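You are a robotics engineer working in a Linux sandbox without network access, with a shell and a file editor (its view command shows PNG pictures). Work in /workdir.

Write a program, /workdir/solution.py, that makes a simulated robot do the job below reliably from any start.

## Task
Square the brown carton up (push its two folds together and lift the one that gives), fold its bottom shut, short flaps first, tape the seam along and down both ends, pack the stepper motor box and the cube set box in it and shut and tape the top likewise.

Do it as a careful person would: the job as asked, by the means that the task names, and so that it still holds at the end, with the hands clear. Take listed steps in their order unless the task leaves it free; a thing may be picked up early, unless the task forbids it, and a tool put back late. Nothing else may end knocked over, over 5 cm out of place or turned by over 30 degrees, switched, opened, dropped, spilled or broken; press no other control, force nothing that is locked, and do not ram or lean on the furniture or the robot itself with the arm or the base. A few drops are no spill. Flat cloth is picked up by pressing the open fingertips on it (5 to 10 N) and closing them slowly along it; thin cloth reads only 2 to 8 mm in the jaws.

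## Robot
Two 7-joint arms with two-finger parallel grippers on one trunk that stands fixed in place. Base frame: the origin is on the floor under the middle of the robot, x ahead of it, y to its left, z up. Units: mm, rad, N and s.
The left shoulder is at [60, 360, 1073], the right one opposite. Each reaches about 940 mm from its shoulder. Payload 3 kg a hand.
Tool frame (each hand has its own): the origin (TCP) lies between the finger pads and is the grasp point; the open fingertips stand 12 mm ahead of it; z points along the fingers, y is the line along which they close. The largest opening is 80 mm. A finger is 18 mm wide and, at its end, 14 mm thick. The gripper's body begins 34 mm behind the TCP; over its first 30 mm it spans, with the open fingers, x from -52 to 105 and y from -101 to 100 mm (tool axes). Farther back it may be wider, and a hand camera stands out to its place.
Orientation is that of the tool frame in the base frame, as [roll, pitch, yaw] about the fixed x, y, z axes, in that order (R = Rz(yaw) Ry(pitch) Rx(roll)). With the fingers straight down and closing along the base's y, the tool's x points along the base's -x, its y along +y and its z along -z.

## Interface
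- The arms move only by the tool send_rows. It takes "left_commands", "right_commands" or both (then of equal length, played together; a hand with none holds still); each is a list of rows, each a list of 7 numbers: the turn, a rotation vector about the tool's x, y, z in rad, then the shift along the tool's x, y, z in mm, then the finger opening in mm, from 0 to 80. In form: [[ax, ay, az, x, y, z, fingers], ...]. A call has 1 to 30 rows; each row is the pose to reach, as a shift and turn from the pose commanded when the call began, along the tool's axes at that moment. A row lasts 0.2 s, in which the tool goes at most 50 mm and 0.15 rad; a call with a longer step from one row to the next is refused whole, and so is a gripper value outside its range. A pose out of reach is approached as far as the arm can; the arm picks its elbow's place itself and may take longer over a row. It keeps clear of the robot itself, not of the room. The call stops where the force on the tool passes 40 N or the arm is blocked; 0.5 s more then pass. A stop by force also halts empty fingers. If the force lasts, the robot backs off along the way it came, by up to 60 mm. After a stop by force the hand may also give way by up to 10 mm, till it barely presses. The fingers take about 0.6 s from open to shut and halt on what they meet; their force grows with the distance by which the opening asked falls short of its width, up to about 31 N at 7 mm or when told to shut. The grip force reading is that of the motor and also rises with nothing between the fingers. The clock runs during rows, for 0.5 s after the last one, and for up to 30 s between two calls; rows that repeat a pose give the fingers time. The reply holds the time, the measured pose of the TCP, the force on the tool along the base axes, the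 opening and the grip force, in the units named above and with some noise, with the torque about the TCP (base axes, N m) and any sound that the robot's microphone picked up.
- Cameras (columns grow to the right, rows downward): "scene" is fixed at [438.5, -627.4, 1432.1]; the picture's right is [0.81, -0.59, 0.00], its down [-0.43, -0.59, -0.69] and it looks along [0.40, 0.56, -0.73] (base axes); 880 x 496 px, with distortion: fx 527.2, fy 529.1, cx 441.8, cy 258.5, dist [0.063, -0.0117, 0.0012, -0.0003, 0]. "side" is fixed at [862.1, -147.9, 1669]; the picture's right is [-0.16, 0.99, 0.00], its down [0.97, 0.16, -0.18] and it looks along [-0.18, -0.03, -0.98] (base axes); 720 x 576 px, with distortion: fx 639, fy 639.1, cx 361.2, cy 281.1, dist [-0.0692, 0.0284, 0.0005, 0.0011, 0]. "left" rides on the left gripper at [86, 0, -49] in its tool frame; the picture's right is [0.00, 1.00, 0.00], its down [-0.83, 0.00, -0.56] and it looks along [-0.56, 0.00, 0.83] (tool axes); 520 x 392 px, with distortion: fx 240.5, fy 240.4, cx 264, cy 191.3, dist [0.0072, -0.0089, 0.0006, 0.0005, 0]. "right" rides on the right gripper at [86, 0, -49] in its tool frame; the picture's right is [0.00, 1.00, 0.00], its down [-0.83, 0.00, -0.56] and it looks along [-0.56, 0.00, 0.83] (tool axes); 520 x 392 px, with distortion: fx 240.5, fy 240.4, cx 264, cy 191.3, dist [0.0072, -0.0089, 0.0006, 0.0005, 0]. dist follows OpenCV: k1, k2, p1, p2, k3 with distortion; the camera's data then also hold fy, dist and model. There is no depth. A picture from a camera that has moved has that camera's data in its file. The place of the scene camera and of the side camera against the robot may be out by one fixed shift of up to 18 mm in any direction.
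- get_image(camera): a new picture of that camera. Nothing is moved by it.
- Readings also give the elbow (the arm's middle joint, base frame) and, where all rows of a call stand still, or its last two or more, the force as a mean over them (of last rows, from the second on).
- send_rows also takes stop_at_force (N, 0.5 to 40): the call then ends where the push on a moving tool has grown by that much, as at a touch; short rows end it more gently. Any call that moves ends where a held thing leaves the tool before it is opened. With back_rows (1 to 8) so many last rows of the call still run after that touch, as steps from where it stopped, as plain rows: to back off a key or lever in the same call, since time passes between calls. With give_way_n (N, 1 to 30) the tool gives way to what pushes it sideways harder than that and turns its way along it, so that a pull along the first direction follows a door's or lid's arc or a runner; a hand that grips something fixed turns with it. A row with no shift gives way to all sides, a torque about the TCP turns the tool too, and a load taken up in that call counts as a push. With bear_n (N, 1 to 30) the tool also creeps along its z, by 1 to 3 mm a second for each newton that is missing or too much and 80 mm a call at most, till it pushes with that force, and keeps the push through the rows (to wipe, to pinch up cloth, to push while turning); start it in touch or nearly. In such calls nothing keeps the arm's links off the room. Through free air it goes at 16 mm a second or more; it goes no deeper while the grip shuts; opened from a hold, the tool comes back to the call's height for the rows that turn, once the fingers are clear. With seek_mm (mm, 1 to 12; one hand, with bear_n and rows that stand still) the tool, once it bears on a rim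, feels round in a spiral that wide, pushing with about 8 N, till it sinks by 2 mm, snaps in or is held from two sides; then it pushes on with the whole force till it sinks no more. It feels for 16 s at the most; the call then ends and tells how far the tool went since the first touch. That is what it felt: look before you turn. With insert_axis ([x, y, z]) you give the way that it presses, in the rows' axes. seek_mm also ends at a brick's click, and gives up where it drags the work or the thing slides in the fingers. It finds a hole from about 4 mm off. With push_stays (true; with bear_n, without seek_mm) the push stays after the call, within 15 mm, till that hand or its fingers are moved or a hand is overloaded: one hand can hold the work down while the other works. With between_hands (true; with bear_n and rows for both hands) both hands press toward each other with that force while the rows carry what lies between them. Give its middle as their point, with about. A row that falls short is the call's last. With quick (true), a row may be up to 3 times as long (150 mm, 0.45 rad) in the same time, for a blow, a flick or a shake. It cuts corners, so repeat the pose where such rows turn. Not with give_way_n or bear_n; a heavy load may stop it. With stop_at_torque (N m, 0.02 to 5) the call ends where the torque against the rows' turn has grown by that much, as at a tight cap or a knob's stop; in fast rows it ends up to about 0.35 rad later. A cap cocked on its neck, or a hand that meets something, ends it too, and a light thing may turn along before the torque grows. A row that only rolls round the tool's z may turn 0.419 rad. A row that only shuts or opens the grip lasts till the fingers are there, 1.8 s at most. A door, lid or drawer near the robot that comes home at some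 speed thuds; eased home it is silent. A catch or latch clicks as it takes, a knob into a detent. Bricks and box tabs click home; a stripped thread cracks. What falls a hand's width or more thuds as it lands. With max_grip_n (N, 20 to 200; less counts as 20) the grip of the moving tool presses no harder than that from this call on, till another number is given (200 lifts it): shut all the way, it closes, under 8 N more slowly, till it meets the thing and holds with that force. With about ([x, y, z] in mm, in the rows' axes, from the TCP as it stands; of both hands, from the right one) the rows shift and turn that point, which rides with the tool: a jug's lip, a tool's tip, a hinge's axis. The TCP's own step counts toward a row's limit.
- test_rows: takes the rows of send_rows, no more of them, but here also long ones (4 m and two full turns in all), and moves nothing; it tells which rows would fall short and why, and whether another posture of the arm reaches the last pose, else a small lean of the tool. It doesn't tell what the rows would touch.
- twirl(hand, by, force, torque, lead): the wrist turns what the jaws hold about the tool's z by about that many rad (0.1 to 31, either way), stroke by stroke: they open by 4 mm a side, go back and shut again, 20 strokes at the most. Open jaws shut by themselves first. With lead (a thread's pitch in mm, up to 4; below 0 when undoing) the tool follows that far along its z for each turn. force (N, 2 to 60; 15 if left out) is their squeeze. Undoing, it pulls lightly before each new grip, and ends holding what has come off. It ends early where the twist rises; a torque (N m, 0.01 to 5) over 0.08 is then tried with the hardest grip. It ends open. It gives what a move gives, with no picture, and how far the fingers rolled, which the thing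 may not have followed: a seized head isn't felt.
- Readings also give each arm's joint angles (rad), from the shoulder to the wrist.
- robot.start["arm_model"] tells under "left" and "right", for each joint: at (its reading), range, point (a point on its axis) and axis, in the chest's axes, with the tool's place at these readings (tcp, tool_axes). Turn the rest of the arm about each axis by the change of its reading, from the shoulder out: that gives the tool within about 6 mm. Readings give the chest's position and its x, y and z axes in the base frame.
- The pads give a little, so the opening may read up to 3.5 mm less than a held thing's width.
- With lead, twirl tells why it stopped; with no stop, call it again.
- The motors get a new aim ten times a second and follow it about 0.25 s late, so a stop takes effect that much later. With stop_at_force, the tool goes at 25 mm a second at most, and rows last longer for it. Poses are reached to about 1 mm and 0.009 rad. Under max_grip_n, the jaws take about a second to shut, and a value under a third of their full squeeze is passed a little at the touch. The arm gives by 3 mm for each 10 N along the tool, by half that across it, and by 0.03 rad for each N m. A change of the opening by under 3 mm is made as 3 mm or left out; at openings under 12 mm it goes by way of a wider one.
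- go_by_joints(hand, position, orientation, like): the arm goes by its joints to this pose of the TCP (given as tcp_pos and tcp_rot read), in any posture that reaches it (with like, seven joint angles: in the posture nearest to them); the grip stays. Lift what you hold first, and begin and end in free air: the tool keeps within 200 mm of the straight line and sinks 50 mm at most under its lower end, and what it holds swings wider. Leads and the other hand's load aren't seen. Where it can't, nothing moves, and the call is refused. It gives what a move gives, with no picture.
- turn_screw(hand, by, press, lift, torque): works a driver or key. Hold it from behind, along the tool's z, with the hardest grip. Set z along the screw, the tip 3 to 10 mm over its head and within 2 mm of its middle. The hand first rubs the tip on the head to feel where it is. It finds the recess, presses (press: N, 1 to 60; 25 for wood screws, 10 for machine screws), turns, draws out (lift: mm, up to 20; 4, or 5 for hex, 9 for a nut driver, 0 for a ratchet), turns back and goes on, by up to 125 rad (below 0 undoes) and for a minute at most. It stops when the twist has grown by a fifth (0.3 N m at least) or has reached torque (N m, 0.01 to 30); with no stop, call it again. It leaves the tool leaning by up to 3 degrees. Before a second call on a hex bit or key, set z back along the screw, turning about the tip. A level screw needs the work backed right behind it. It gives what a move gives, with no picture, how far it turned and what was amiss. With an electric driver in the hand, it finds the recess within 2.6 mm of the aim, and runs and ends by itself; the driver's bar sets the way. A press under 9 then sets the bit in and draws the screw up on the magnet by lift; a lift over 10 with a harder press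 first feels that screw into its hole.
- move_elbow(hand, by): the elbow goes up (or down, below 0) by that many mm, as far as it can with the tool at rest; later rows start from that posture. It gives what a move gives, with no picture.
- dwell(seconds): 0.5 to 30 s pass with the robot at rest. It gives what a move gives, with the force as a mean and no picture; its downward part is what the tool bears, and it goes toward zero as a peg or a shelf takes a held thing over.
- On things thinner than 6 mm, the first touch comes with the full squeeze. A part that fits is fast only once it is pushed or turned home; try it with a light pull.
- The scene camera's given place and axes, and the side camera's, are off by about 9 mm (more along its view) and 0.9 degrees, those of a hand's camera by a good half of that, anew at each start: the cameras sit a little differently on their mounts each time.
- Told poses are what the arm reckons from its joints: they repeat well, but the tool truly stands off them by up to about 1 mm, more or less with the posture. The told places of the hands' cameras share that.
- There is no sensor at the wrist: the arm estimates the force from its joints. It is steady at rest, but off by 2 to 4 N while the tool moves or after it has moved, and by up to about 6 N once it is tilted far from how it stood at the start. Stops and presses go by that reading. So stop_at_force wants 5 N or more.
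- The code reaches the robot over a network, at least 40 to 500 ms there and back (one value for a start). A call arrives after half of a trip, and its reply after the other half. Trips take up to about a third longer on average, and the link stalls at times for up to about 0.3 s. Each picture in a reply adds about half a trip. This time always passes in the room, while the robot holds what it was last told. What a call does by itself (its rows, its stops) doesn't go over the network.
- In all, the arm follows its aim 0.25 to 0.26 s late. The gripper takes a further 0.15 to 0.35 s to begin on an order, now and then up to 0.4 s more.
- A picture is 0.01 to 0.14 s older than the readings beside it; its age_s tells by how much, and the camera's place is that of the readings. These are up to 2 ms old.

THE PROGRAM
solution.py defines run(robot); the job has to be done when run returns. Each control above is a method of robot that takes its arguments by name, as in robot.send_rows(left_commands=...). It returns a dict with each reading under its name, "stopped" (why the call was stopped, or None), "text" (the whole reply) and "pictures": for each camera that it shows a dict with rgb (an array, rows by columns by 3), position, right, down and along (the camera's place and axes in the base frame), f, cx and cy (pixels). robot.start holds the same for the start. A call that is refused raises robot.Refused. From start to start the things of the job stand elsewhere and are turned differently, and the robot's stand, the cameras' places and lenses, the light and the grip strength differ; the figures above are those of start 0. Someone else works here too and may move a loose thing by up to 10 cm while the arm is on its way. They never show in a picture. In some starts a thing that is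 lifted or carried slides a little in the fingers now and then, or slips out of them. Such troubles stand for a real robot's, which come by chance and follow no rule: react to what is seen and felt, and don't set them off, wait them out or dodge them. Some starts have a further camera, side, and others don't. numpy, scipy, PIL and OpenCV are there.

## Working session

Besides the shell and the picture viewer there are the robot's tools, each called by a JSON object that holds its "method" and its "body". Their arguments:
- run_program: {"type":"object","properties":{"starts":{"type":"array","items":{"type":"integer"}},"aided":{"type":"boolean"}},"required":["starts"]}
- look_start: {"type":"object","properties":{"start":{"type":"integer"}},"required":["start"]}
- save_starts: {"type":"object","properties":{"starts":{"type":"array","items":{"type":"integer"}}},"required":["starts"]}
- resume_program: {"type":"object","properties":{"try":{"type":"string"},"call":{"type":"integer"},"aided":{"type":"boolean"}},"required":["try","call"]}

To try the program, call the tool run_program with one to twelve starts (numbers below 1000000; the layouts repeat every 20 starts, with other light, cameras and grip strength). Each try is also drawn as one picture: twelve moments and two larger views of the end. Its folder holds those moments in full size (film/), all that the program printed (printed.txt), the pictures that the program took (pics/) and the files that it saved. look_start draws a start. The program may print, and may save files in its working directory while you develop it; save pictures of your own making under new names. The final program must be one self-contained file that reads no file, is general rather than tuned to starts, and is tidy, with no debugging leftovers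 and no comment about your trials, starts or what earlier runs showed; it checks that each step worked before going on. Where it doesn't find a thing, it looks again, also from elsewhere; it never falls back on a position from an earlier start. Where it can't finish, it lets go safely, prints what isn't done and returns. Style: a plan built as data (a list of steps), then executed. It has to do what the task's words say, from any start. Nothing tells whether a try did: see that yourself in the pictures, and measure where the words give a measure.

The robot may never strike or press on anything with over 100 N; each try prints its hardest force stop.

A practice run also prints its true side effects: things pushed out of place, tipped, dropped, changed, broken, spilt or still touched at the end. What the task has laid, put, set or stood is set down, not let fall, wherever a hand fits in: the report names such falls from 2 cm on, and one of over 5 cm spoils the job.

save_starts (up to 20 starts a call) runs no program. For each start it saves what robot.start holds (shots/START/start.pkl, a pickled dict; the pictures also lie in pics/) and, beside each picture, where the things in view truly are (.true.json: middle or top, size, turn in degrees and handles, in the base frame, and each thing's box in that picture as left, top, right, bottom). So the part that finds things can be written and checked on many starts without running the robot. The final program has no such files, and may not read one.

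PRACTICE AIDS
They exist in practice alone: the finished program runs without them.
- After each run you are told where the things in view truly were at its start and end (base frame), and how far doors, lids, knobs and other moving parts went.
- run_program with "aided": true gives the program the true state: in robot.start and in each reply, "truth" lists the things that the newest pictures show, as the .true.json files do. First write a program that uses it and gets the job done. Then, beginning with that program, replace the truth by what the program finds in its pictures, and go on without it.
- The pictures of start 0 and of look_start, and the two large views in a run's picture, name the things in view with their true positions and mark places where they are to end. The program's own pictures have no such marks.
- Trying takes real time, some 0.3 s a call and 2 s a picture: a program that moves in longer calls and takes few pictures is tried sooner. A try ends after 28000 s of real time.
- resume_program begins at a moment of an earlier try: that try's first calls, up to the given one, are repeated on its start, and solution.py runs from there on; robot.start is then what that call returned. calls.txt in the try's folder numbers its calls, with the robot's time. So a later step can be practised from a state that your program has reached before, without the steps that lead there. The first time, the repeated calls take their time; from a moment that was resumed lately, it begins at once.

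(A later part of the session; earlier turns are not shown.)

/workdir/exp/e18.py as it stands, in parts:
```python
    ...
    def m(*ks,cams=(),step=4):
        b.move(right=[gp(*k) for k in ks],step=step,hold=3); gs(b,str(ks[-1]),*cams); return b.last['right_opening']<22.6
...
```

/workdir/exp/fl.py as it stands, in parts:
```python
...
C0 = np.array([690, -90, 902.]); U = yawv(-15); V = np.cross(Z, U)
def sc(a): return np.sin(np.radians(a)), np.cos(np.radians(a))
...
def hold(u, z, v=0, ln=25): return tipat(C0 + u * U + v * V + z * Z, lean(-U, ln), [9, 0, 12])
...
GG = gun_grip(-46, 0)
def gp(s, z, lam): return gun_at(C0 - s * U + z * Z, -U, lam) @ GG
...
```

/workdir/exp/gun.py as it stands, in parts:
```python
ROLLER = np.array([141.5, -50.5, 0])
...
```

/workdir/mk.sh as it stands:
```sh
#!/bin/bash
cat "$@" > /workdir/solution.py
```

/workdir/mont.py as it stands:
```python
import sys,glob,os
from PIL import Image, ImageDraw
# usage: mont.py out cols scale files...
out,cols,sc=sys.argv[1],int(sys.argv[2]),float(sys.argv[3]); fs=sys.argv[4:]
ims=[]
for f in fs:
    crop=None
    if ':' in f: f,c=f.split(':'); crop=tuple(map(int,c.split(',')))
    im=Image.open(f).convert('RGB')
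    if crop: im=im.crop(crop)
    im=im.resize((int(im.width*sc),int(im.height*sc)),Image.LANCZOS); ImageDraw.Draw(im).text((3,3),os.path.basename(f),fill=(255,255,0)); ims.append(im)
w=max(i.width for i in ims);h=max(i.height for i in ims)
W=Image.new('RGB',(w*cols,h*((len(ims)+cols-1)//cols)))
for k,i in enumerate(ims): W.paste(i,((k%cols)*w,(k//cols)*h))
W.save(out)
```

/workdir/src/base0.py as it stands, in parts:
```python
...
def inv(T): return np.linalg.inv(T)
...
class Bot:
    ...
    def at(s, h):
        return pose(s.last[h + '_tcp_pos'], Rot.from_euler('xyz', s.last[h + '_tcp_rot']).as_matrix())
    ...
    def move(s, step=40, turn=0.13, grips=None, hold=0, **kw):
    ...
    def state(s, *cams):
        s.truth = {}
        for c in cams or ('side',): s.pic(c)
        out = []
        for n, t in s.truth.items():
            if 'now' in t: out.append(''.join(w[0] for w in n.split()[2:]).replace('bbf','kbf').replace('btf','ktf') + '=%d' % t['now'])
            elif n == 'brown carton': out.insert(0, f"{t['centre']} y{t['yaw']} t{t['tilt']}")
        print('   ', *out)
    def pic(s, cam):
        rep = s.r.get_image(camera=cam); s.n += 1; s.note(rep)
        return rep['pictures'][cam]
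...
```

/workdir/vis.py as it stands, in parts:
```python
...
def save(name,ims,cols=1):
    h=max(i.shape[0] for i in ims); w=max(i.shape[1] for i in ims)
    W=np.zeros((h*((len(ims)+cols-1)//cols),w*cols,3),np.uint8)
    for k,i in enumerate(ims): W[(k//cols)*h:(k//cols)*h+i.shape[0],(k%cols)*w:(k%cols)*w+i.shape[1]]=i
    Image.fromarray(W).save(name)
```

```bash
cd /workdir; cat src/base0.py exp/sq.py exp/up.py exp/gun.py exp/fl.py exp/e17.py exp/e18.py
```

```text
import time
import numpy as np
import cv2
from scipy.spatial.transform import Rotation as Rot, Slerp

X, Y, Z = np.eye(3)
def unit(v):
    v = np.asarray(v, float); return v / np.linalg.norm(v)
def pose(p, R=np.eye(3)):
    T = np.eye(4); T[:3, :3] = R; T[:3, 3] = p; return T
def rot(axis, deg):
    return Rot.from_rotvec(unit(axis) * np.radians(deg)).as_matrix()
def axes(z, x=None, y=None):
    z = unit(z)
    if x is not None:
        y = unit(np.cross(z, x))
    x = unit(np.cross(y, z))
    return np.column_stack([x, np.cross(z, x), z])
def inv(T): return np.linalg.inv(T)
def about(point, axis, deg):
    R = rot(axis, deg); return pose(np.asarray(point) - R @ point, R)
def blend(A, B, s):
    r = Rot.from_matrix(A[:3, :3].T @ B[:3, :3]).as_rotvec()
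    return pose(A[:3, 3] + s * (B[:3, 3] - A[:3, 3]), A[:3, :3] @ Rot.from_rotvec(r * s).as_matrix())
def gap(A, B):
    return np.linalg.norm(A[:3, 3] - B[:3, 3]), Rot.from_matrix(A[:3, :3].T @ B[:3, :3]).magnitude()
DOWN = axes(-Z, x=-X)
HANDS = ('left', 'right')
N0 = 0

class Bot:
    def __init__(s, robot):
        s.r = robot; s.last = robot.start; s.n = 0
        s.cmd = {h: s.at(h) for h in HANDS}
        s.grip = {h: float(np.clip(s.last[h + '_opening'], 0, 80)) for h in HANDS}
        s.truth = {}; s.log = []; s.n = N0
        s.note(s.last)
    def note(s, rep):
        if 'left_tcp_pos' in rep and not hasattr(s.r, 'fake'):
            import json
            s.log.append({'n': s.n, **{k: v for k, v in rep.items() if k.startswith(HANDS) or k in ('stopped', 'time')}}); f = open('log.json', 'w'); json.dump(s.log, f); f.close()
        for t in rep.get('truth', []) or []:
            s.truth[t['name']] = t
    def at(s, h):
        return pose(s.last[h + '_tcp_pos'], Rot.from_euler('xyz', s.last[h + '_tcp_rot']).as_matrix())
    def force(s, h): return np.array(s.last[h + '_contact_force'])
    def q(s, h): return np.array(s.last[h + '_joint angles'])
    def show(s, tag=''):
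        r = s.last
        print(f"[{s.n}] {tag}", *[f"{h[0]} F{r[h + '_contact_force']} o{r[h + '_opening']} e{np.round(s.at(h)[:3, 3] - s.cmd[h][:3, 3], 1).tolist()}".replace(', ', ' ') for h in HANDS])
    def rows(s, paths, grips=None, **kw):
        n = max(len(p) for p in paths.values())
        for a in range(0, n, 30):
            args = {}; ends = {}
            for h, p in paths.items():
                seg = [p[min(i, len(p) - 1)] for i in range(a, min(a + 30, n))]
                Ti = inv(s.cmd[h]); rows = []
                for i, T in enumerate(seg):
                    D = Ti @ T
                    g = (grips or {}).get(h, s.grip[h])
                    if np.ndim(g): g = g[min(a + i, len(g) - 1)]
                    rows.append([*map(float, Rot.from_matrix(D[:3, :3]).as_rotvec()), *map(float, D[:3, 3]), float(g)])
                args[h + '_commands'] = rows; ends[h] = seg[-1]; s.grip[h] = rows[-1][-1]
            rep = s.r.send_rows(**args, **kw); s.n += 1
            s.last = rep; s.note(rep)
            if rep['stopped']:
                for h in paths: s.cmd[h] = s.at(h)
                print('stopped:', rep['stopped'][:90])
                if 'stop_at_force' not in kw: raise SystemExit
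                return False
            s.cmd.update(ends)
            for h in paths:
                d, a = gap(s.at(h), s.cmd[h])
                if (d > 6 + .6 * np.linalg.norm(s.force(h)) or a > 0.06) or kw.get('bear_n') or kw.get('give_way_n'):
                    if not kw: print('short', h, round(d, 1), round(a, 3))
                    s.cmd[h] = s.at(h)
        return True
    def move(s, step=40, turn=0.13, grips=None, hold=0, **kw):
        goals = {h: kw.pop(h) for h in HANDS if h in kw}
        goals = {h: (g if isinstance(g, list) else [g]) for h, g in goals.items()}
        m = max(len(g) for g in goals.values())
        cur = {h: s.cmd[h] for h in goals}; paths = {h: [] for h in goals}
        for k in range(m):
            tg = {h: g[min(k, len(g) - 1)] for h, g in goals.items()}
            n = max(1, *[int(np.ceil(max(gap(cur[h], tg[h])[0] / step, gap(cur[h], tg[h])[1] / turn))) for h in goals])
            for h in goals:
                paths[h] += [blend(cur[h], tg[h], (i + 1) / n) for i in range(n)]
            cur = tg
        for h in goals: paths[h] += [paths[h][-1]] * hold
        return s.rows(paths, grips, **kw)
    def jaws(s, n=4, **g):
        kw = {k: g.pop(k) for k in list(g) if k not in HANDS}
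        return s.rows({h: [s.cmd[h]] * n for h in g}, g, **kw)
    def joints(s, h, T, like=None):
        kw = {} if like is None else {'like': [float(v) for v in like]}
        s.last = s.r.go_by_joints(hand=h, position=[float(v) for v in T[:3, 3]], orientation=[float(v) for v in Rot.from_matrix(T[:3, :3]).as_euler('xyz')], **kw); s.n += 1
        s.note(s.last); s.cmd[h] = T if not s.last['stopped'] else s.at(h)
    def dwell(s, t):
        while t > 0:
            s.last = s.r.dwell(seconds=min(t, 30)); s.n += 1; s.note(s.last); t -= 30
    def state(s, *cams):
        s.truth = {}
        for c in cams or ('side',): s.pic(c)
        out = []
        for n, t in s.truth.items():
            if 'now' in t: out.append(''.join(w[0] for w in n.split()[2:]).replace('bbf','kbf').replace('btf','ktf') + '=%d' % t['now'])
            elif n == 'brown carton': out.insert(0, f"{t['centre']} y{t['yaw']} t{t['tilt']}")
        print('   ', *out)
    def pic(s, cam):
        rep = s.r.get_image(camera=cam); s.n += 1; s.note(rep)
        return rep['pictures'][cam]
def look_pose(eye, target, up):
    """Tool pose that puts the hand camera at eye looking at target."""
    Rc = np.column_stack([[0, 1, 0], [-0.8262, 0, -0.5634], [-0.5634, 0, 0.8262]])
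    a = unit(np.subtract(target, eye)); r = unit(np.cross(a, up)); d = np.cross(a, r)
    R = np.column_stack([r, d, a]) @ Rc.T
    return pose(np.asarray(eye) - R @ [86, 0, -49], R)

def tipat(p, R, tip):
    return pose(np.asarray(p) - R @ np.asarray(tip, float), R)
def up(T, d):
    return pose(T[:3, 3] + d * Z, T[:3, :3])
def shift(T, v):
    return pose(T[:3, 3] + np.asarray(v, float), T[:3, :3])
def yawv(deg):
    return rot(Z, deg) @ X
def lean(out, deg):
    return axes(-Z * np.cos(np.radians(deg)) - out * np.sin(np.radians(deg)), x=out)
TIP = [-9, 0, 12]
def ang(b, cam='right'):
    b.truth={}; b.pic(cam); t=b.truth
    w=t.get('brown carton right wall',t.get('brown carton left wall',{}))
    return w.get('now'), t['brown carton']['tilt'] if 'brown carton' in t else None
def sq(b, c, yaw):
    xc = yawv(yaw); A = c - 100 * xc; B = c + 100 * xc; C = B + 140 * xc
    def d(a): return xc * np.cos(np.radians(a)) + Z * np.sin(np.radians(a))
    RL, RR = lean(-xc, 0), lean(xc, 0)
    L0 = tipat(A - 12 * xc + .7 * Z, RL, TIP); R0 = tipat(C + 12 * xc + .7 * Z, RR, TIP)
    b.move(left=up(L0, 100), right=up(R0, 100), grips={'left': 50, 'right': 50})
    b.move(left=[up(L0,10),L0], right=[up(R0,10),R0], step=20)
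    def both(ta, tc, p, ll=0, lr=0, h=0):
        a = B - 200 * d(-ta); cc = B + 140 * d(tc); e = unit(cc - a)
        return tipat(a + p * e + (.7 + h) * Z + (18*np.sin(np.radians(ll)) if ta < 3 else 0)*Z, lean(-xc, ll), TIP), tipat(cc - p * e + (.7 + h) * Z, lean(xc, lr), TIP)
    def go(*ks, quiet=False, **kw):
        ps=[both(*k) for k in ks]
        b.move(left=[p[0] for p in ps], right=[p[1] for p in ps], hold=2, **kw)
        if not quiet: print(ks[-1], ang(b), b.force('left'), b.force('right'))
    go((0,0,14), (4,0,14), step=3, quiet=True); go((10,0,10), (18,0,5), step=4)
    return both, go, xc, A, B
def square(b, c, yaw, wait=0):
    both, go, xc, A, B = sq(b, np.array([*c, 740.]), yaw)
    go((18,12,3,0,0,2),(20,25,2,5,0,2),(24,36,1,10,0,3),(28,47,0,15,0,3),(32,58,0,20,0,3),(35,70,0,25,5,3),(38,82,0,30,8,3),(40,93,0,36,10,3), step=8)
    if wait: b.r.dwell(seconds=wait); b.n += 1
    go((38,82,0,30,8,3),(33,67,0,28,5,1),(20,70,0,26,5,0),(8,76,0,24,5,0),(0,78,0,22,5,0), step=8)
    b.move(left=[shift(b.cmd['left'],-20*xc+3*Z), shift(b.cmd['left'],-30*xc+200*Z)], right=[shift(b.cmd['right'],40*xc),shift(b.cmd['right'],50*xc+80*Z)], step=20); b.state('right','scene')
def stand(b, goal, gyaw):
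    t = b.truth['brown carton']; xc = yawv(t['yaw']); yb = np.cross(xc, Z)
    edge = np.array(b.truth['brown carton back wall']['centre']) + 116 * yb
    T = pose(edge - 18 * yb, axes(-yb, x=xc))
    b.move(left=shift(b.cmd['left'],[0,120,0]), right=[shift(pose(T[:3,3], b.cmd['right'][:3,:3]), 120*yb+120*xc+60*Z), shift(T, 70 * yb)], grips={'right': 50}); b.show('pre')
    b.move(right=T, step=20); b.jaws(right=0); b.show('grip')
    g = yawv(gyaw); side = np.cross(Z, g)   # where the back wall goes
    F = pose(np.array([*goal, 740 + 231.5 - 18]) + 70 * side + 18 * g, axes(-Z, x=g))
    b.move(right=[up(T, 30), up(blend(T, F, .5), 90), up(F, 30)], step=30); b.state('scene')
    b.move(right=F, step=10); b.show('down'); b.jaws(right=40); b.move(right=up(F, 70)); b.state('scene', 'right')
ROLLER = np.array([141.5, -50.5, 0])
def gun_grip(gx, pitch):
    """tool pose in the gun frame"""
    return pose([gx, -17, 0], rot(Y, -pitch) @ DOWN)
def gun_at(roller, travel, lam):
    """gun pose: roller centre, travel direction, lean of the handle toward the travel (deg)"""
    x = -(Z * np.cos(np.radians(lam)) + travel * np.sin(np.radians(lam)))
    z = np.cross(Z, travel)
    R = np.column_stack([x, np.cross(z, x), z])
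    return pose(np.asarray(roller) - R @ ROLLER, R)
def flaps(b,*cams):
    b.truth={}
    for c in cams or ('scene',): b.pic(c)
    t=b.truth; c=t.get('brown carton',{})
    return f"{c.get('centre')} y{c.get('yaw')} t{c.get('tilt')} "+' '.join(n.split()[2][0].replace('b','k')+n.split()[3][0]+'=%d'%t[n]['now'] for n in sorted(t) if 'now' in t[n] and ('top' not in n or abs(t[n]['now'])>3) and n.split()[2:]!=['back','wall'])
def FF(b): return ' '.join(str(np.round(b.last.get(h+'_mean force',b.force(h)),1).tolist()).replace(', ',' ') for h in HANDS)
C0 = np.array([690, -90, 902.]); U = yawv(-15); V = np.cross(Z, U)
def sc(a): return np.sin(np.radians(a)), np.cos(np.radians(a))
def two(b, P, *ks, tag='', **kw):
    ok = b.move(**{h: [P(h, *k) for k in ks] for h in HANDS}, hold=3, **kw); print(b.n, tag, ks[-1], FF(b), flaps(b)); return ok
OUTL = {'left': V, 'right': -V}; OUTS = {'left': -U, 'right': U}
def splay(h, a, r, dz=0):
    o = OUTL[h]; s, c = sc(a)
    return tipat(C0 + (-10 if h=='left' else 10) * U + 71.6 * o + r * (o * s + Z * c) + 1.6 * (-o * c + Z * s) + dz * Z, axes(-Z, x=o), [9 if a < 90 else -9, 0, 12])
def short(h, a, r, dz=0):
    o = OUTS[h]; s, c = sc(a); ln = 20 if h == 'left' else 0
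    return tipat(C0 - 4 * Z + 101.6 * o + r * (-o * s + Z * c) + 1.6 * (o * c + Z * s) + dz * Z, lean(o, ln), [-9 if a <= 90 - ln else 9, 0, 12])
def long(h, v, z, ln=30):
    return tipat(C0 + v * OUTL[h] + z * Z, lean(OUTL[h], ln), [-9, 0, 12])
def hold(u, z, v=0, ln=25): return tipat(C0 + u * U + v * V + z * Z, lean(-U, ln), [9, 0, 12])
def side(u, z, v=50, ln=35): return tipat(C0 + u * U + v * V + z * Z, axes(-Z * sc(ln)[1] - V * sc(ln)[0], x=V), [9, 0, 12])
GG = gun_grip(-46, 0)
def gp(s, z, lam): return gun_at(C0 - s * U + z * Z, -U, lam) @ GG
np.set_printoptions(suppress=True)
def gs(b, tag, *cams):
    b.truth = {}
    for c in cams: b.pic(c)
    r = b.last; Gc = b.at('right') @ inv(GG); p = (Gc @ [*ROLLER, 1])[:3] - C0; t = b.truth.get('red tape gun', {})
    F = np.array(r.get('right_mean force', r['right_contact_force'])); c = b.truth.get('brown carton', {})
    print(b.n, tag, 'F', np.round([-F @ U, F @ V, F[2]], 1), 'tq', np.round(np.array(r['right_wrist_torque']) @ V, 2), 'o', r['right_opening'], 'rol', np.round([-p @ U, p @ V, p[2]], 1), 'L', r['left_contact_force'],
          *(['dG', np.round(np.array(t['centre']) - Gc[:3, 3])] if t else []), *([c['centre'], c['yaw']] if c else []), *[l for l in r['text'].split('\n') if 'sound' in l or 'hear' in l], *[n for n in b.truth if 'tape' in n and n != 'red tape gun'])
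def fold(h, a):
    s, c = sc(a); ln = np.interp(a, [20, 90], [15, 28])
    if a < -15:
        d = np.interp(a, [-50, -15], [11, 18]); return long(h, 73.2 - 70.5 * s - d * np.tan(np.radians(15)), 70.5 * c - d, 15)
    r = np.interp(a, [-15, 95], [52, 38]); return long(h, 71.6 - r * s + 1.6 * c, r * c + 1.6 * s, ln)
N0=54
def run(robot):
    try: go(robot)
    except SystemExit: pass
def go(robot):
    b = Bot(robot); b.grip={'left':0,'right':0}; C0[:2]=702,-93.5
    way={'left':[C0+50*V-100*U+100*Z,C0+120*V-50*U+100*Z],'right':[C0-50*V+90*U+95*Z,C0-120*V+50*U+100*Z]}
    b.move(**{h:[pose(way[h][0],axes(-Z,x=OUTL[h]+2*OUTS[h])),pose(way[h][1],axes(-Z,x=2*OUTL[h]+OUTS[h])),long(h,135,80,15),long(h,135,35,15)] for h in HANDS},grips={'left':50,'right':50})
    two(b,fold,(-50,),(-35,),(-25,),(-15,),(0,),step=8); two(b,fold,(20,),(40,),(60,),(80,),(95,),step=6); b.dwell(15)
    b.move(**{h:[fold(h,60),long(h,80,50),long(h,110,100)] for h in HANDS},step=15); print(b.n,flaps(b,'scene','side'))
    t=b.truth; C0[:2]=((np.array(t['brown carton']['centre'])+t['brown carton back wall']['centre'])/2)[:2]; print(C0)
    if t['brown carton back bottom flap']['now']<40: return
    G = pose([850, -500, 769], rot(Z, 8))
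    b.move(left=[pose(C0+60*V-80*U+100*Z,lean(unit(V-U),25)),hold(-75,75)],right=[pose(C0-250*V+120*Z,DOWN),up(G@GG,150)],grips={'left':40,'right':50})
    b.move(left=hold(-75,10),right=up(G@GG,40),step=8,hold=2); print(b.n,FF(b),flaps(b))
    b.move(left=hold(-75,-3),right=G@GG,step=4,hold=3); print(b.n,FF(b),flaps(b))
    b.jaws(right=0,n=5)
    b.move(right=[up(G@GG,30),up(G@GG,100),pose([680,-460,1000],DOWN)],step=25)
    b.move(right=[shift(gp(-60,60,0),-200*V),gp(-135,20,0),gp(-135,-60,0)],step=30,hold=3); gs(b,'ready','scene','right'); print(b.q('right'))
    for s in (-118,-114,-110,-106): b.move(right=gp(s,-60,0),step=4,hold=3); gs(b,f's{s}')
    for z in (-50,-30,-6): b.move(right=gp(-108,z,0),step=4,hold=3); gs(b,f'z{z}','scene')
    b.move(right=[gp(-106,4,0),gp(-98,10,0),gp(-85,10,0)],step=4,hold=3); gs(b,'corner','scene','left','right')
    b.move(right=gp(-40,10,0),step=5,hold=3); gs(b,'top','scene')
    b.move(right=gp(10,10,0),step=5,hold=3); gs(b,'top','scene','left','right','side')
N0=84
def run(robot):
    try: go(robot)
    except SystemExit: pass
def go(robot):
    b = Bot(robot); b.grip={'left':40,'right':0}; C0[:2]=703.5,-95
    b.cmd['left']=hold(-75,-3)
    def m(*ks,cams=(),step=4):
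        b.move(right=[gp(*k) for k in ks],step=step,hold=3); gs(b,str(ks[-1]),*cams); return b.last['right_opening']<22.6
    m((-114,2,0)); m((-114,17,0),cams=('scene',))
    for s in (-106,-100,-94,-88,-80,-70):
        if not m((s,17,0)): break
    m((s-3,17,0),cams=('scene','left'))
    m((s-3,17,30),step=10); m((s-3,17,60),step=10,cams=('scene',))
    for s in (-65,-55,-45,-30):
        if not m((s,17,60)): break
    gs(b,'free','scene','left')
    for z in (14,12,10): m((s,z,60))
    for s in (s+10,s+20): m((s,11,60))
    gs(b,'pressed','scene','left','right')
```

```bash
cd /workdir; cat runs/019_start15/calls.txt | tail -30; python mont.py tmp/m.png 2 1.6 runs/019_start15/pics/107_scene.png:380,20,820,330 runs/019_start15/pics/110_scene.png:380,20,820,330 runs/019_start15/pics/118_scene.png:380,20,820,330 runs/019_start15/pics/119_left.png; ls runs/019_start15/film; cat runs/019_start15/pics/118_scene.json
```

```text
69 269.6 s send_rows
70 273.6 s send_rows
71 280.3 s send_rows
72 282.0 s send_rows
73 282.1 s get_image
74 282.1 s get_image
75 284.4 s send_rows
76 285.7 s send_rows
77 287.1 s send_rows
78 288.4 s send_rows
79 290.2 s send_rows
80 290.2 s get_image
81 292.4 s send_rows
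82 292.5 s get_image
83 294.9 s send_rows
84 295.0 s get_image
85 296.8 s send_rows
86 298.8 s send_rows
87 298.8 s get_image
88 300.4 s send_rows
89 302.0 s send_rows
90 303.6 s send_rows
91 305.1 s send_rows
92 306.7 s send_rows
93 308.4 s send_rows
94 309.8 s send_rows
95 309.9 s get_image
96 309.9 s get_image
97 313.1 s send_rows
98 315.1 s send_rows
00_226s.png
01_254s.png
02_254s.png
03_268s.png
04_282s.png
05_282s.png
06_295s.png
07_295s.png
08_299s.png
09_310s.png
10_310s.png
11_315s.png
{"position": [1056.8, -519.7, 1517.7], "right": [0.8284, 0.5601, 0.0], "down": [0.4342, -0.6423, -0.6316], "along": [-0.3537, 0.5232, -0.7753], "f": 464.8, "cx": 441.8, "cy": 258.5, "fy": 466.5, "dist": [0.063, -0.0117, 0.0012, -0.0003, 0], "model": "radial", "age_s": 0.086}
```

View /workdir/runs/019_start15/film.png

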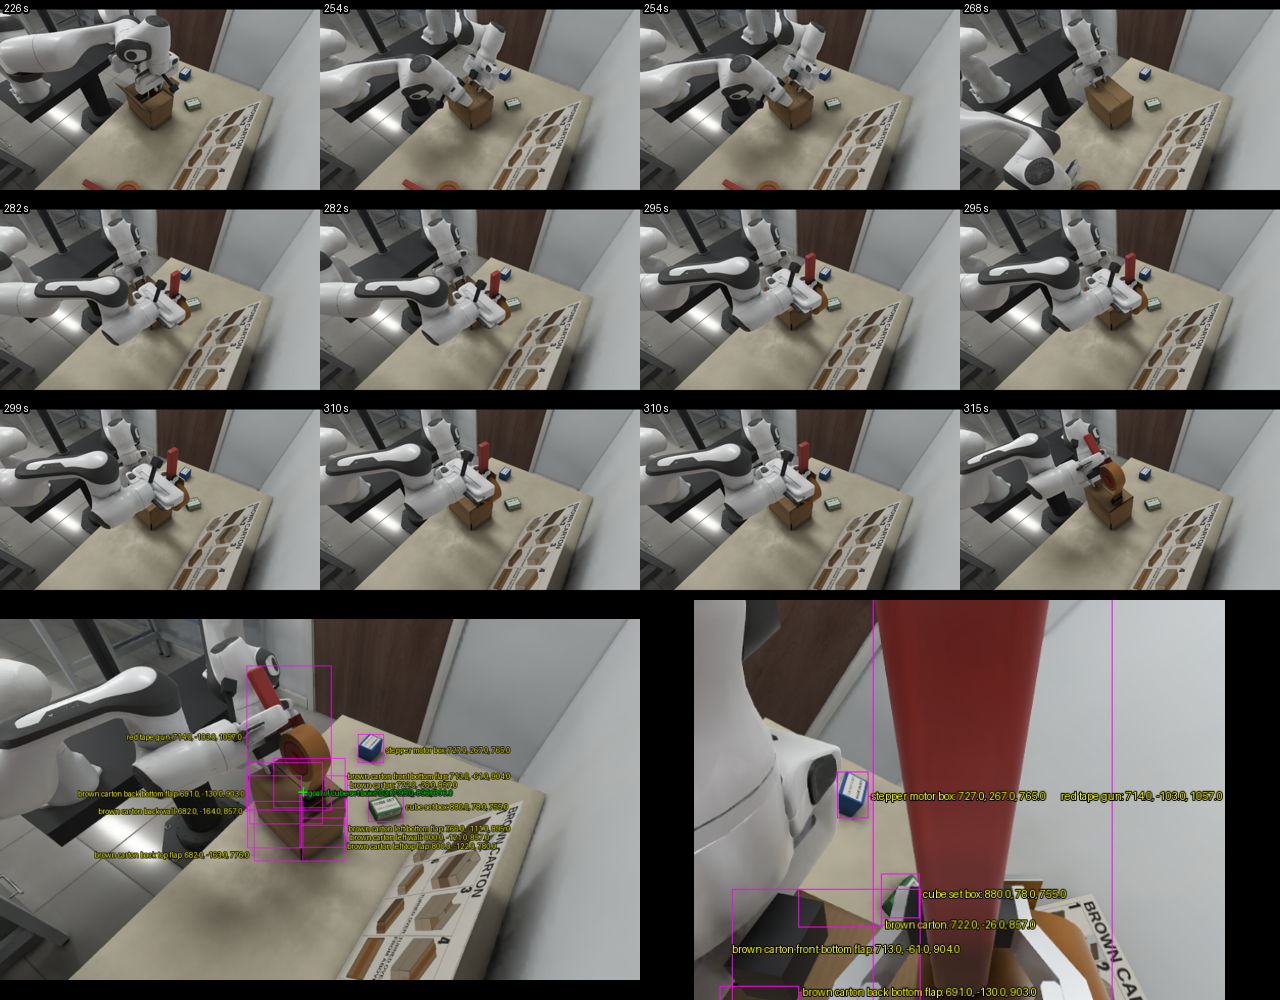

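```bash
cd /workdir; python mont.py tmp/m.png 3 2.5 runs/019_start15/pics/107_scene.png:340,170,520,360 runs/019_start15/pics/110_scene.png:340,170,520,360 runs/019_start15/pics/118_scene.png:340,170,520,360; python -c "
from PIL import Image
print(Image.open('runs/019_start15/film/11_315s.png').size)"; python mont.py tmp/m2.png 2 4 runs/019_start15/film/10_310s.png:360,200,520,360 runs/019_start15/film/11_315s.png:360,200,520,360
```

```text
(640, 400)
```

View /workdir/tmp/m.png

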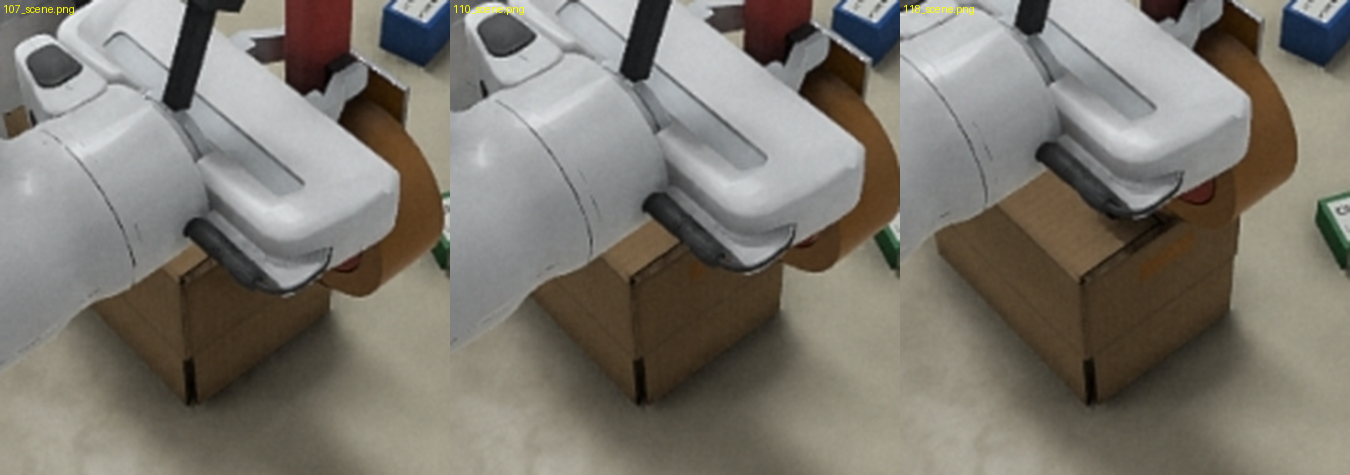

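View /workdir/tmp/m2.png

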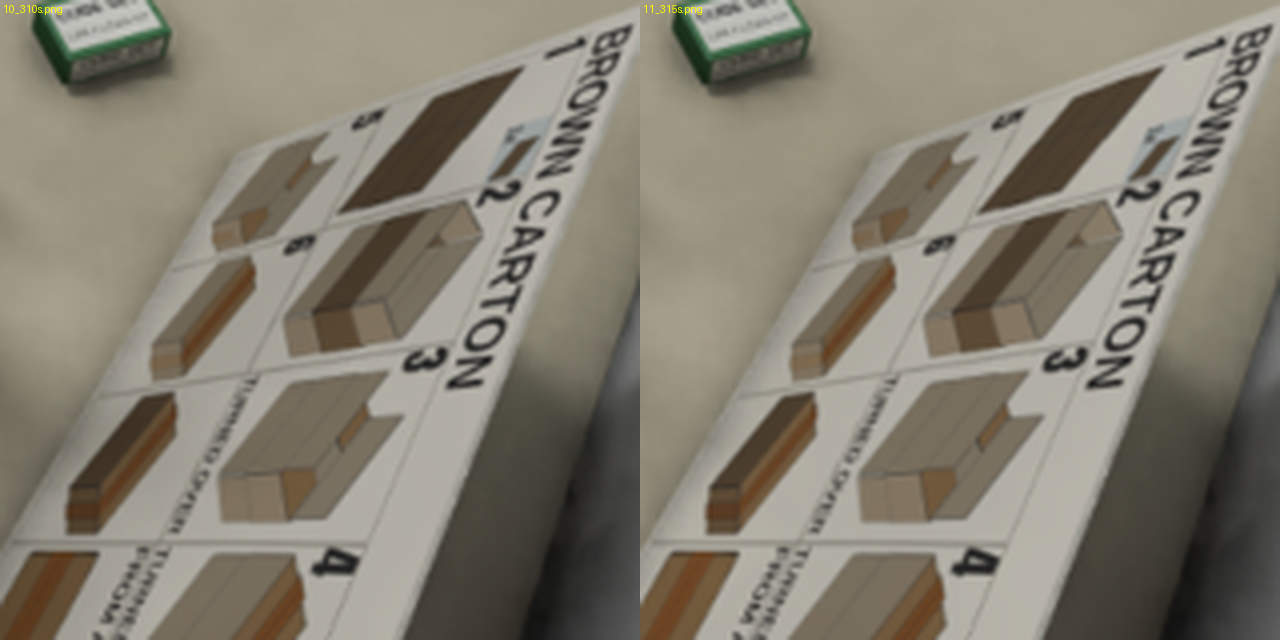

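View /workdir/runs/019_start15/pics/119_left.png

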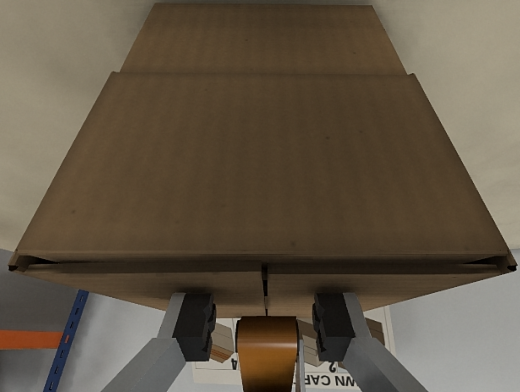

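```bash
cd /workdir; cat runs/018_start15/printed.txt | tail -16; ls runs/018_start15/pics; python - <<'E'
from PIL import Image
import numpy as np
ims=[]
for f,box in [('runs/019_start15/pics/110_scene.png',(405,240,490,325)),('runs/019_start15/pics/118_scene.png',(405,240,490,325)),('runs/019_start15/film/11_315s.png',(290,170,375,255))]:
    a=Image.open(f).convert('RGB').crop(box).resize((510,510),Image.BICUBIC)
    ims.append(np.clip(np.array(a)*1.8,0,255).astype('uint8'))
Image.fromarray(np.hstack(ims)).save('tmp/m.png')
E
```

```text
61 [723.0, -26.0, 856.0] y165.0 t90 kb=53 fb=53 lb=96 lw=88 rb=96 rw=88
[703.5 -95.  902. ]
65 [-1.6 0.6 4.7] [0.2 -0.5 0.1] [723.0, -26.0, 856.0] y165.0 t90 kb=78 fb=78 lb=96 lw=88 rb=96 rw=88
67 [-1.3 1.4 8.1] [-3.1 -0.7 1.1] [723.0, -26.0, 856.0] y165.0 t90 kb=90 fb=90 lb=96 lw=88 rb=96 rw=88
74 ready F [ 0.5 -0.  -5.6] tq 0.01 o 21.8 rol [-133.4    0.3  -60.2] L [1.0, 0.6, 7.4] dG [ 1. -1. -1.] [724.0, -26.0, 856.0] 165.0
[-0.586  1.47   1.381  1.216  0.328  0.709  1.356]
75 s-118 F [-2.   3.1 -6. ] tq -0.06 o 21.8 rol [-117.6    0.5  -59.9] L [0.9, 0.6, 7.4]
76 s-114 F [-3.6  2.8 -5.4] tq -0.3 o 21.8 rol [-115.3   -0.   -59.9] L [0.8, 0.5, 7.2]
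77 s-110 F [-6.3  4.1 -4.8] tq -0.64 o 21.8 rol [-114.    -0.4  -60.7] L [0.1, 0.7, 7.3]
78 s-106 F [-7.7  3.4 -4.7] tq -0.72 o 22.2 rol [-111.4   -0.9  -59.9] L [-0.7, 1.2, 7.7]
80 z-50 F [-4.7  1.3 -5.9] tq -0.44 o 22.2 rol [-111.4   -1.1  -50.3] L [-0.7, 1.2, 7.6] dG [ 1. -0. -1.] [723.0, -26.0, 856.0] 165.0
82 z-30 F [-3.5  3.5 -5.3] tq -0.42 o 22.2 rol [-111.5   -0.8  -30.6] L [-1.0, 1.4, 7.6] dG [ 1.  0. -1.] [723.0, -25.0, 856.0] 165.0 heard: rip
84 z-6 F [-3.   4.5 -6. ] tq -0.48 o 22.2 rol [-111.5   -0.8   -6.3] L [-1.2, 1.6, 7.7] dG [ 1.  0. -1.] [723.0, -25.0, 856.0] 165.0
88 corner F [-5.7  3.7  1. ] tq -0.83 o 23.0 rol [-91.7  -1.1  11.4] L [-1.1, 1.0, 7.5] dG [ 4. -0. -0.] [723.0, -25.0, 856.0] 165.0 heard: rip
90 top F [-8.2  0.9 -0.4] tq -1.1 o 28.1 rol [-48.7  -0.5  10.7] L [-1.7, 1.4, 7.5] dG [14. -4.  3.] [722.0, -25.0, 856.0] 165.0
95 top F [-4.6  2.5 11.1] tq -0.8 o 30.0 rol [ 4.3  0.5 15.4] L [-1.3, 1.2, 6.8] dG [17. -4.  5.] [721.0, -25.0, 856.0] 165.0 heard: rip
072_scene.json
072_scene.png
075_scene.json
075_scene.png
077_scene.json
077_scene.png
081_scene.json
081_scene.png
082_side.json
082_side.png
085_scene.json
085_scene.png
087_scene.json
087_scene.png
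093_scene.json
093_scene.png
094_right.json
094_right.png
100_scene.json
100_scene.png
102_scene.json
102_scene.png
104_scene.json
104_scene.png
106_scene.json
106_scene.png
107_left.json
107_left.png
108_right.json
108_right.png
110_scene.json
110_scene.png
112_scene.json
112_scene.png
113_left.json
113_left.png
114_right.json
114_right.png
115_side.json
115_side.png
```

View /workdir/tmp/m.png

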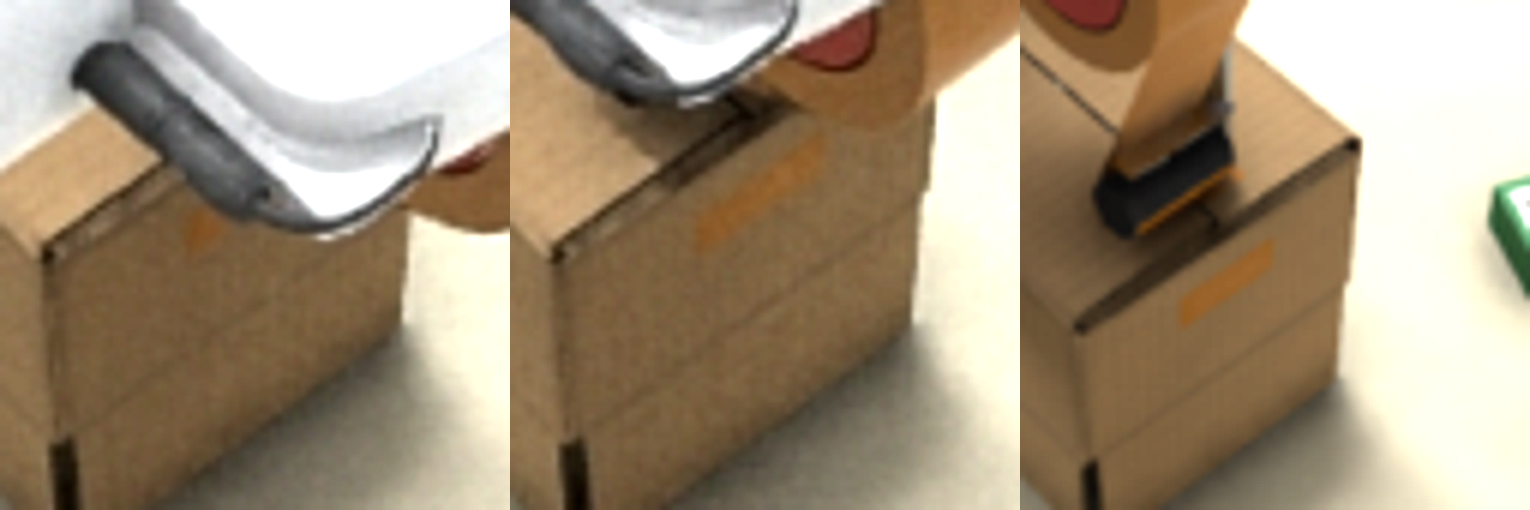

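```bash
cd /workdir; python - <<'E'
from PIL import Image
import numpy as np
ims=[]
for f,box in [('runs/018_start15/pics/110_scene.png',(385,205,505,325)),('runs/018_start15/pics/112_scene.png',(385,205,505,325)),('runs/018_start15/pics/115_side.png',(300,150,540,390))]:
    a=Image.open(f).convert('RGB').crop(box).resize((510,510),Image.BICUBIC)
    ims.append(np.clip(np.array(a)*1.7,0,255).astype('uint8'))
Image.fromarray(np.hstack(ims)).save('tmp/m.png')
E
```

```text
(no output)
```

View /workdir/tmp/m.png

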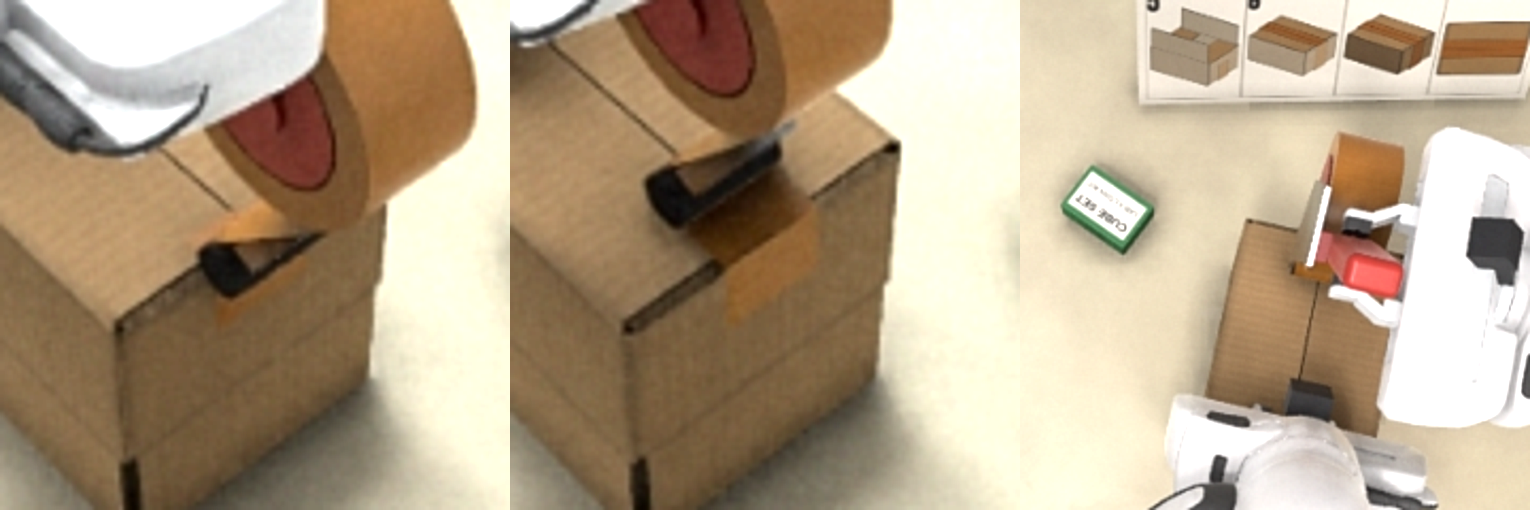

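```bash
cd /workdir
sed -i '/if .left_tcp_pos. in rep and not hasattr/,+2d' src/base0.py; grep -n "def note" -A4 src/base0.py
cat > exp/e19.py <<'E'
N0=74
def run(robot):
    try: go(robot)
    except SystemExit: pass
def snd(b): return ' '.join(l.replace('heard: ','') for l in b.last['text'].split('\n') if 'hear' in l)
def go(robot):
    b = Bot(robot); b.grip={'left':40,'right':0}; C0[:2]=703.5,-95
    b.cmd['left']=hold(-75,-3)
    def m(*ks,step=4,q=False):
        b.move(right=[gp(*k) for k in ks],step=step,hold=2); r=b.last
        Gc = b.at('right') @ inv(GG); p = (Gc @ [*ROLLER, 1])[:3] - C0
        if not q or snd(b): print(b.n,*np.round(ks[-1],1),'|%.1f %.1f'%(-p@U,p[2]),'tq%.2f Fz%.1f o%.1f'%(np.array(r['right_wrist_torque'])@V,r['right_contact_force'][2],r['right_opening']),snd(b))
        if r['right_opening']>23.5: raise SystemExit
        return snd(b)
    got=None
    for s in (-124,-120,-118,-116,-114,-112):
        m((-126,-50,0),q=True); m((s,-50,0),q=True)
        for z in (-45,-40,-35,-30,-25):
            if m((s,z,0),q=z!=-25): got=s
        if got: break
    if not got: return
    s=got
    for z in (-20,-15,-10,-5): m((s,z,0))
    b.pic('scene')
    R=-s-103.2
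    for a in (15,30,45,60,75,90):
        cx,cz=np.interp(a,[0,45,90],[-103.2,-101,-96.5]),np.interp(a,[0,45,90],[-4,-1.5,1.6])
        m((cx-R*sc(a)[1],cz+R*sc(a)[0],0))
    b.pic('scene'); z=1.6+R
    for s in (-90,-85,-80,-75,-70,-65,-60,-55,-50,-45,-40): m((s,z,0))
    b.state('scene')
E
./mk.sh src/base0.py exp/sq.py exp/gun.py exp/fl.py exp/e19.py; cat dry.py | head -70; ls tmp/*.pkl
```

```text
38:    def note(s, rep):
39-        for t in rep.get('truth', []) or []:
40-            s.truth[t['name']] = t
41-    def at(s, h):
42-        return pose(s.last[h + '_tcp_pos'], Rot.from_euler('xyz', s.last[h + '_tcp_rot']).as_matrix())
"""kinematic dry run: python dry.py [runs/X call]"""
import sys,pickle,json,os
exec(open('/workdir/loc.py').read())
def segd(a,b,c,d):
    s=np.linspace(0,1,12); A=a+s[:,None]*(b-a); B=c+s[:,None]*(d-c)
    return np.linalg.norm(A[:,None]-B[None],axis=2).min()
def caps(h,q):
    T,P,A=ARM[h].forward(q); z=T[:3,2]; p=T[:3,3]; y=T[:3,1]; x=T[:3,0]
    return {'up':(P[1],P[3],65),'fore':(P[3],P[5],58),'wr':(P[5],p-210*z,52),'l7':(p-230*z,p-130*z,46),'hand':(p-68*z-72*y,p-68*z+72*y,32),'cam':(p-65*z-35*x,p-65*z+88*x,20),'fin':(p-30*z,p,16)}
def armgap(ql,qr):
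    L,R=caps('left',ql),caps('right',qr)
    return min((round(float(segd(a[0],a[1],b[0],b[1])-a[2]-b[2])),i,j) for i,a in L.items() for j,b in R.items())
class Fake:
    class Refused(Exception): pass
    def __init__(s,start,verbose=False):
        s.q={h:np.array(start[h+'_joint angles']) for h in HANDS}; s.o={h:start[h+'_opening'] for h in HANDS}
        s.T={h:pose(start[h+'_tcp_pos'],Rot.from_euler('xyz',start[h+'_tcp_rot']).as_matrix()) for h in HANDS}
        s.start={**S,**start}; s.n=0; s.verbose=verbose; s.fake=True
    def rep(s):
        r={'stopped':None,'text':'','pictures':{}}
        for h in HANDS: r.update({h+'_tcp_pos':s.T[h][:3,3].tolist(),h+'_tcp_rot':Rot.from_matrix(s.T[h][:3,:3]).as_euler('xyz').tolist(),h+'_contact_force':[0,0,0],h+'_wrist_torque':[0,0,0],h+'_opening':s.o[h],h+'_grasp_force':0,h+'_joint angles':s.q[h].tolist()})
        return r
    def send_rows(s,left_commands=None,right_commands=None,**kw):
        s.n+=1; C={h:c for h,c in zip(HANDS,(left_commands,right_commands)) if c}; T0=dict(s.T); bad={}; g=(999,); m={h:9 for h in C}
        for i in range(len(next(iter(C.values())))):
            for h,c in C.items():
                r=c[i]; T=T0[h]@pose(r[3:6],Rot.from_rotvec(r[:3]).as_matrix()); d,a=gap(T,s.T[h])
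                if d>50.01 or a>.1501: print('STEP',s.n,h,i,d,a)
                s.T[h]=T; s.o[h]=r[6]; q,ok=ARM[h].solve(T,s.q[h],pull=.3); s.q[h]=q
                lo,hi=ARM[h].range.T; mm=np.minimum(q-np.r_[lo[:3],.8,lo[4:]],hi-q); m[h]=min(m[h],mm.min())
                if not ok: bad.setdefault(h,[]).append(i)
            g=min(g,armgap(s.q['left'],s.q['right']))
        if bad or g[0]<25 or s.verbose or min(m.values())<.08: print(f'  #{s.n}','BAD' if bad else '',{h:(b[0],b[-1]) for h,b in bad.items()},g,*[f'{h[0]} m{m[h]:.2f} {s.T[h][:3,3].round()} {s.q[h].round(1)}' for h in C])
        return s.rep()
    def go_by_joints(s,hand,position,orientation,like=None):
        s.n+=1; T=pose(position,Rot.from_euler('xyz',orientation).as_matrix()); s.T[hand]=T
        s.q[hand],ok=ARM[hand].solve(T,s.q[hand] if like is None else like,steps=100,pull=.3); print('  joints',hand,ok,s.q[hand]); return s.rep()
    def dwell(s,seconds): s.n+=1; return s.rep()
    def get_image(s,camera): s.n+=1; return {'stopped':None,'pictures':{camera:None}}
if __name__=='__main__':
    a=[x for x in sys.argv[1:] if x!='-v']
    st=S if not a else [r for r in json.load(open(a[0]+'/log.json')) if r['n']<=int(a[1])][-1] if len(a)>1 else pickle.load(open(a[0],'rb'))
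    g={}; exec(open(os.environ.get('SOL','/workdir/solution.py')).read(),g); f=Fake(st,'-v' in sys.argv); g['run'](f); pickle.dump(f.rep(),open('tmp/end.pkl','wb'))
tmp/end.pkl
tmp/st.pkl
tmp/st14.pkl
```

{"method": "resume_program", "body": {"try": "018_start15", "call": 74, "aided": true}}

```text
start 15: the program ran to its end; ended at 346 s after 42 calls; force stops 0; side effects: kit carton back bottom is still touched; kit carton front bottom is still touched; kit gun is still touched; picture: runs/020_start15/film.png
truly, at the start (base frame, mm): brown carton middle [693.0, -51.0, 742.0], turned -97.0 degrees; stepper motor box middle [727.0, 267.0, 765.0], turned -92.0 degrees; brown carton inside top [653.0, -46.0, 813.0], turned -97.0 degrees; cube set box middle [880.0, 78.0, 755.0], turned 52.0 degrees; brown carton back bottom flap middle [595.0, -180.0, 751.0], turned to 0.0 degrees (shut 90.0, open 0.0); brown carton back wall middle [675.0, -190.0, 751.0], turned to 178.0 degrees (shut 90.0, open 0.0); brown carton right wall middle [672.0, -220.0, 744.0], turned to 2.0 degrees (shut 90.0, open 0.0); brown carton back top flap middle [756.0, -200.0, 751.0], turned to 0.0 degrees (shut 90.0, open 0.0); brown carton front bottom flap middle [612.0, -41.0, 742.0], turned to 0.0 degrees (shut 90.0, open 0.0); brown carton right top flap middle [749.0, -229.0, 744.0], turned to -0.0 degrees (shut 90.0, open 0.0); brown carton left bottom flap middle [619.0, -12.0, 748.0], turned to 0.0 degrees (shut 90.0, open 0.0); brown carton left wall middle [696.0, -21.0, 748.0], turned to 2.0 degrees (shut 90.0, open 0.0); brown carton front top flap middle [773.0, -61.0, 742.0], turned to 0.0 degrees (shut 90.0, open 0.0); brown carton left top flap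 middle [773.0, -31.0, 748.0], turned to 0.0 degrees (shut 90.0, open 0.0)
truly, at the end (base frame, mm): brown carton middle [723.0, -26.0, 856.0], turned 165.0 degrees; stepper motor box middle [727.0, 267.0, 765.0], turned -92.0 degrees; brown carton inside top [705.0, -95.0, 896.0], turned 165.0 degrees; cube set box middle [880.0, 78.0, 755.0], turned 52.0 degrees; brown carton right bottom flap middle [639.0, -78.0, 895.0], turned to 95.9 degrees (shut 90.0, open 0.0); brown carton right wall middle [605.0, -69.0, 856.0], turned to 88.6 degrees (shut 90.0, open 0.0); red tape gun middle [863.0, -137.0, 1017.0], turned -3.0 degrees; brown carton back bottom flap middle [693.0, -129.0, 902.0], turned to 90.5 degrees (shut 90.0, open 0.0); brown carton front bottom flap middle [714.0, -60.0, 902.0], turned to 90.4 degrees (shut 90.0, open 0.0); brown carton back wall middle [684.0, -164.0, 856.0], turned to 91.4 degrees (shut 90.0, open 0.0); brown carton left bottom flap middle [768.0, -111.0, 894.0], turned to 96.1 degrees (shut 90.0, open 0.0); brown carton right top flap middle [605.0, -69.0, 779.0], turned to 0.0 degrees (shut 90.0, open 0.0); brown carton back top flap middle [684.0, -163.0, 775.0], turned to 0.6 degrees (shut 90.0, open 0.0); brown carton front top flap middle [723.0, -26.0, 775.0], turned to 0.6 degrees (shut 90.0, open 0.0); brown carton left wall middle [802.0, -121.0, 856.0], turned to 88.6 degrees (shut 90.0, open 0.0); brown carton left top flap middle [802.0, -121.0, 779.0], turned to 0.0 degrees (shut 90.0, open 0.0)
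truly, parts that move: brown carton back bottom flap turns from 90 (shut) to 0 (open) degrees: 0 at the start, -32.7 to 90.7 on the way, 90.5 at the end; brown carton back wall turns from 90 (shut) to 0 (open) degrees: 178 at the start, 90.6 to 178 on the way, 91.4 at the end; brown carton right wall turns from 90 (shut) to 0 (open) degrees: 2 at the start, 2 to 89.4 on the way, 88.6 at the end; brown carton back top flap turns from 90 (shut) to 0 (open) degrees: 0 at the start, -0.5 to 0.9 on the way, 0.6 at the end; brown carton front bottom flap turns from 90 (shut) to 0 (open) degrees: 0 at the start, -32.9 to 90.7 on the way, 90.4 at the end; brown carton right top flap turns from 90 (shut) to 0 (open) degrees: -0 at the start, -0 to -0 on the way, 0 at the end; brown carton left bottom flap turns from 90 (shut) to 0 (open) degrees: 0 at the start, 0 to 96.2 on the way, 96.1 at the end; brown carton left wall turns from 90 (shut) to 0 (open) degrees: 2 at the start, 2 to 89.4 on the way, 88.6 at the end
81 -124 -25 0 |-124.0 -25.1 tq-0.04 Fz-7.5 o21.8 
88 -120 -25 0 |-120.4 -24.3 tq0.08 Fz-7.6 o21.8 
95 -118 -25 0 |-118.3 -24.7 tq0.13 Fz-5.6 o21.8 
102 -116 -25 0 |-116.7 -24.6 tq0.14 Fz-4.4 o21.8 
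109 -114 -25 0 |-115.0 -25.2 tq0.06 Fz-6.1 o21.8 
116 -112 -25 0 |-114.7 -25.6 tq-0.19 Fz-6.1 o21.8
```

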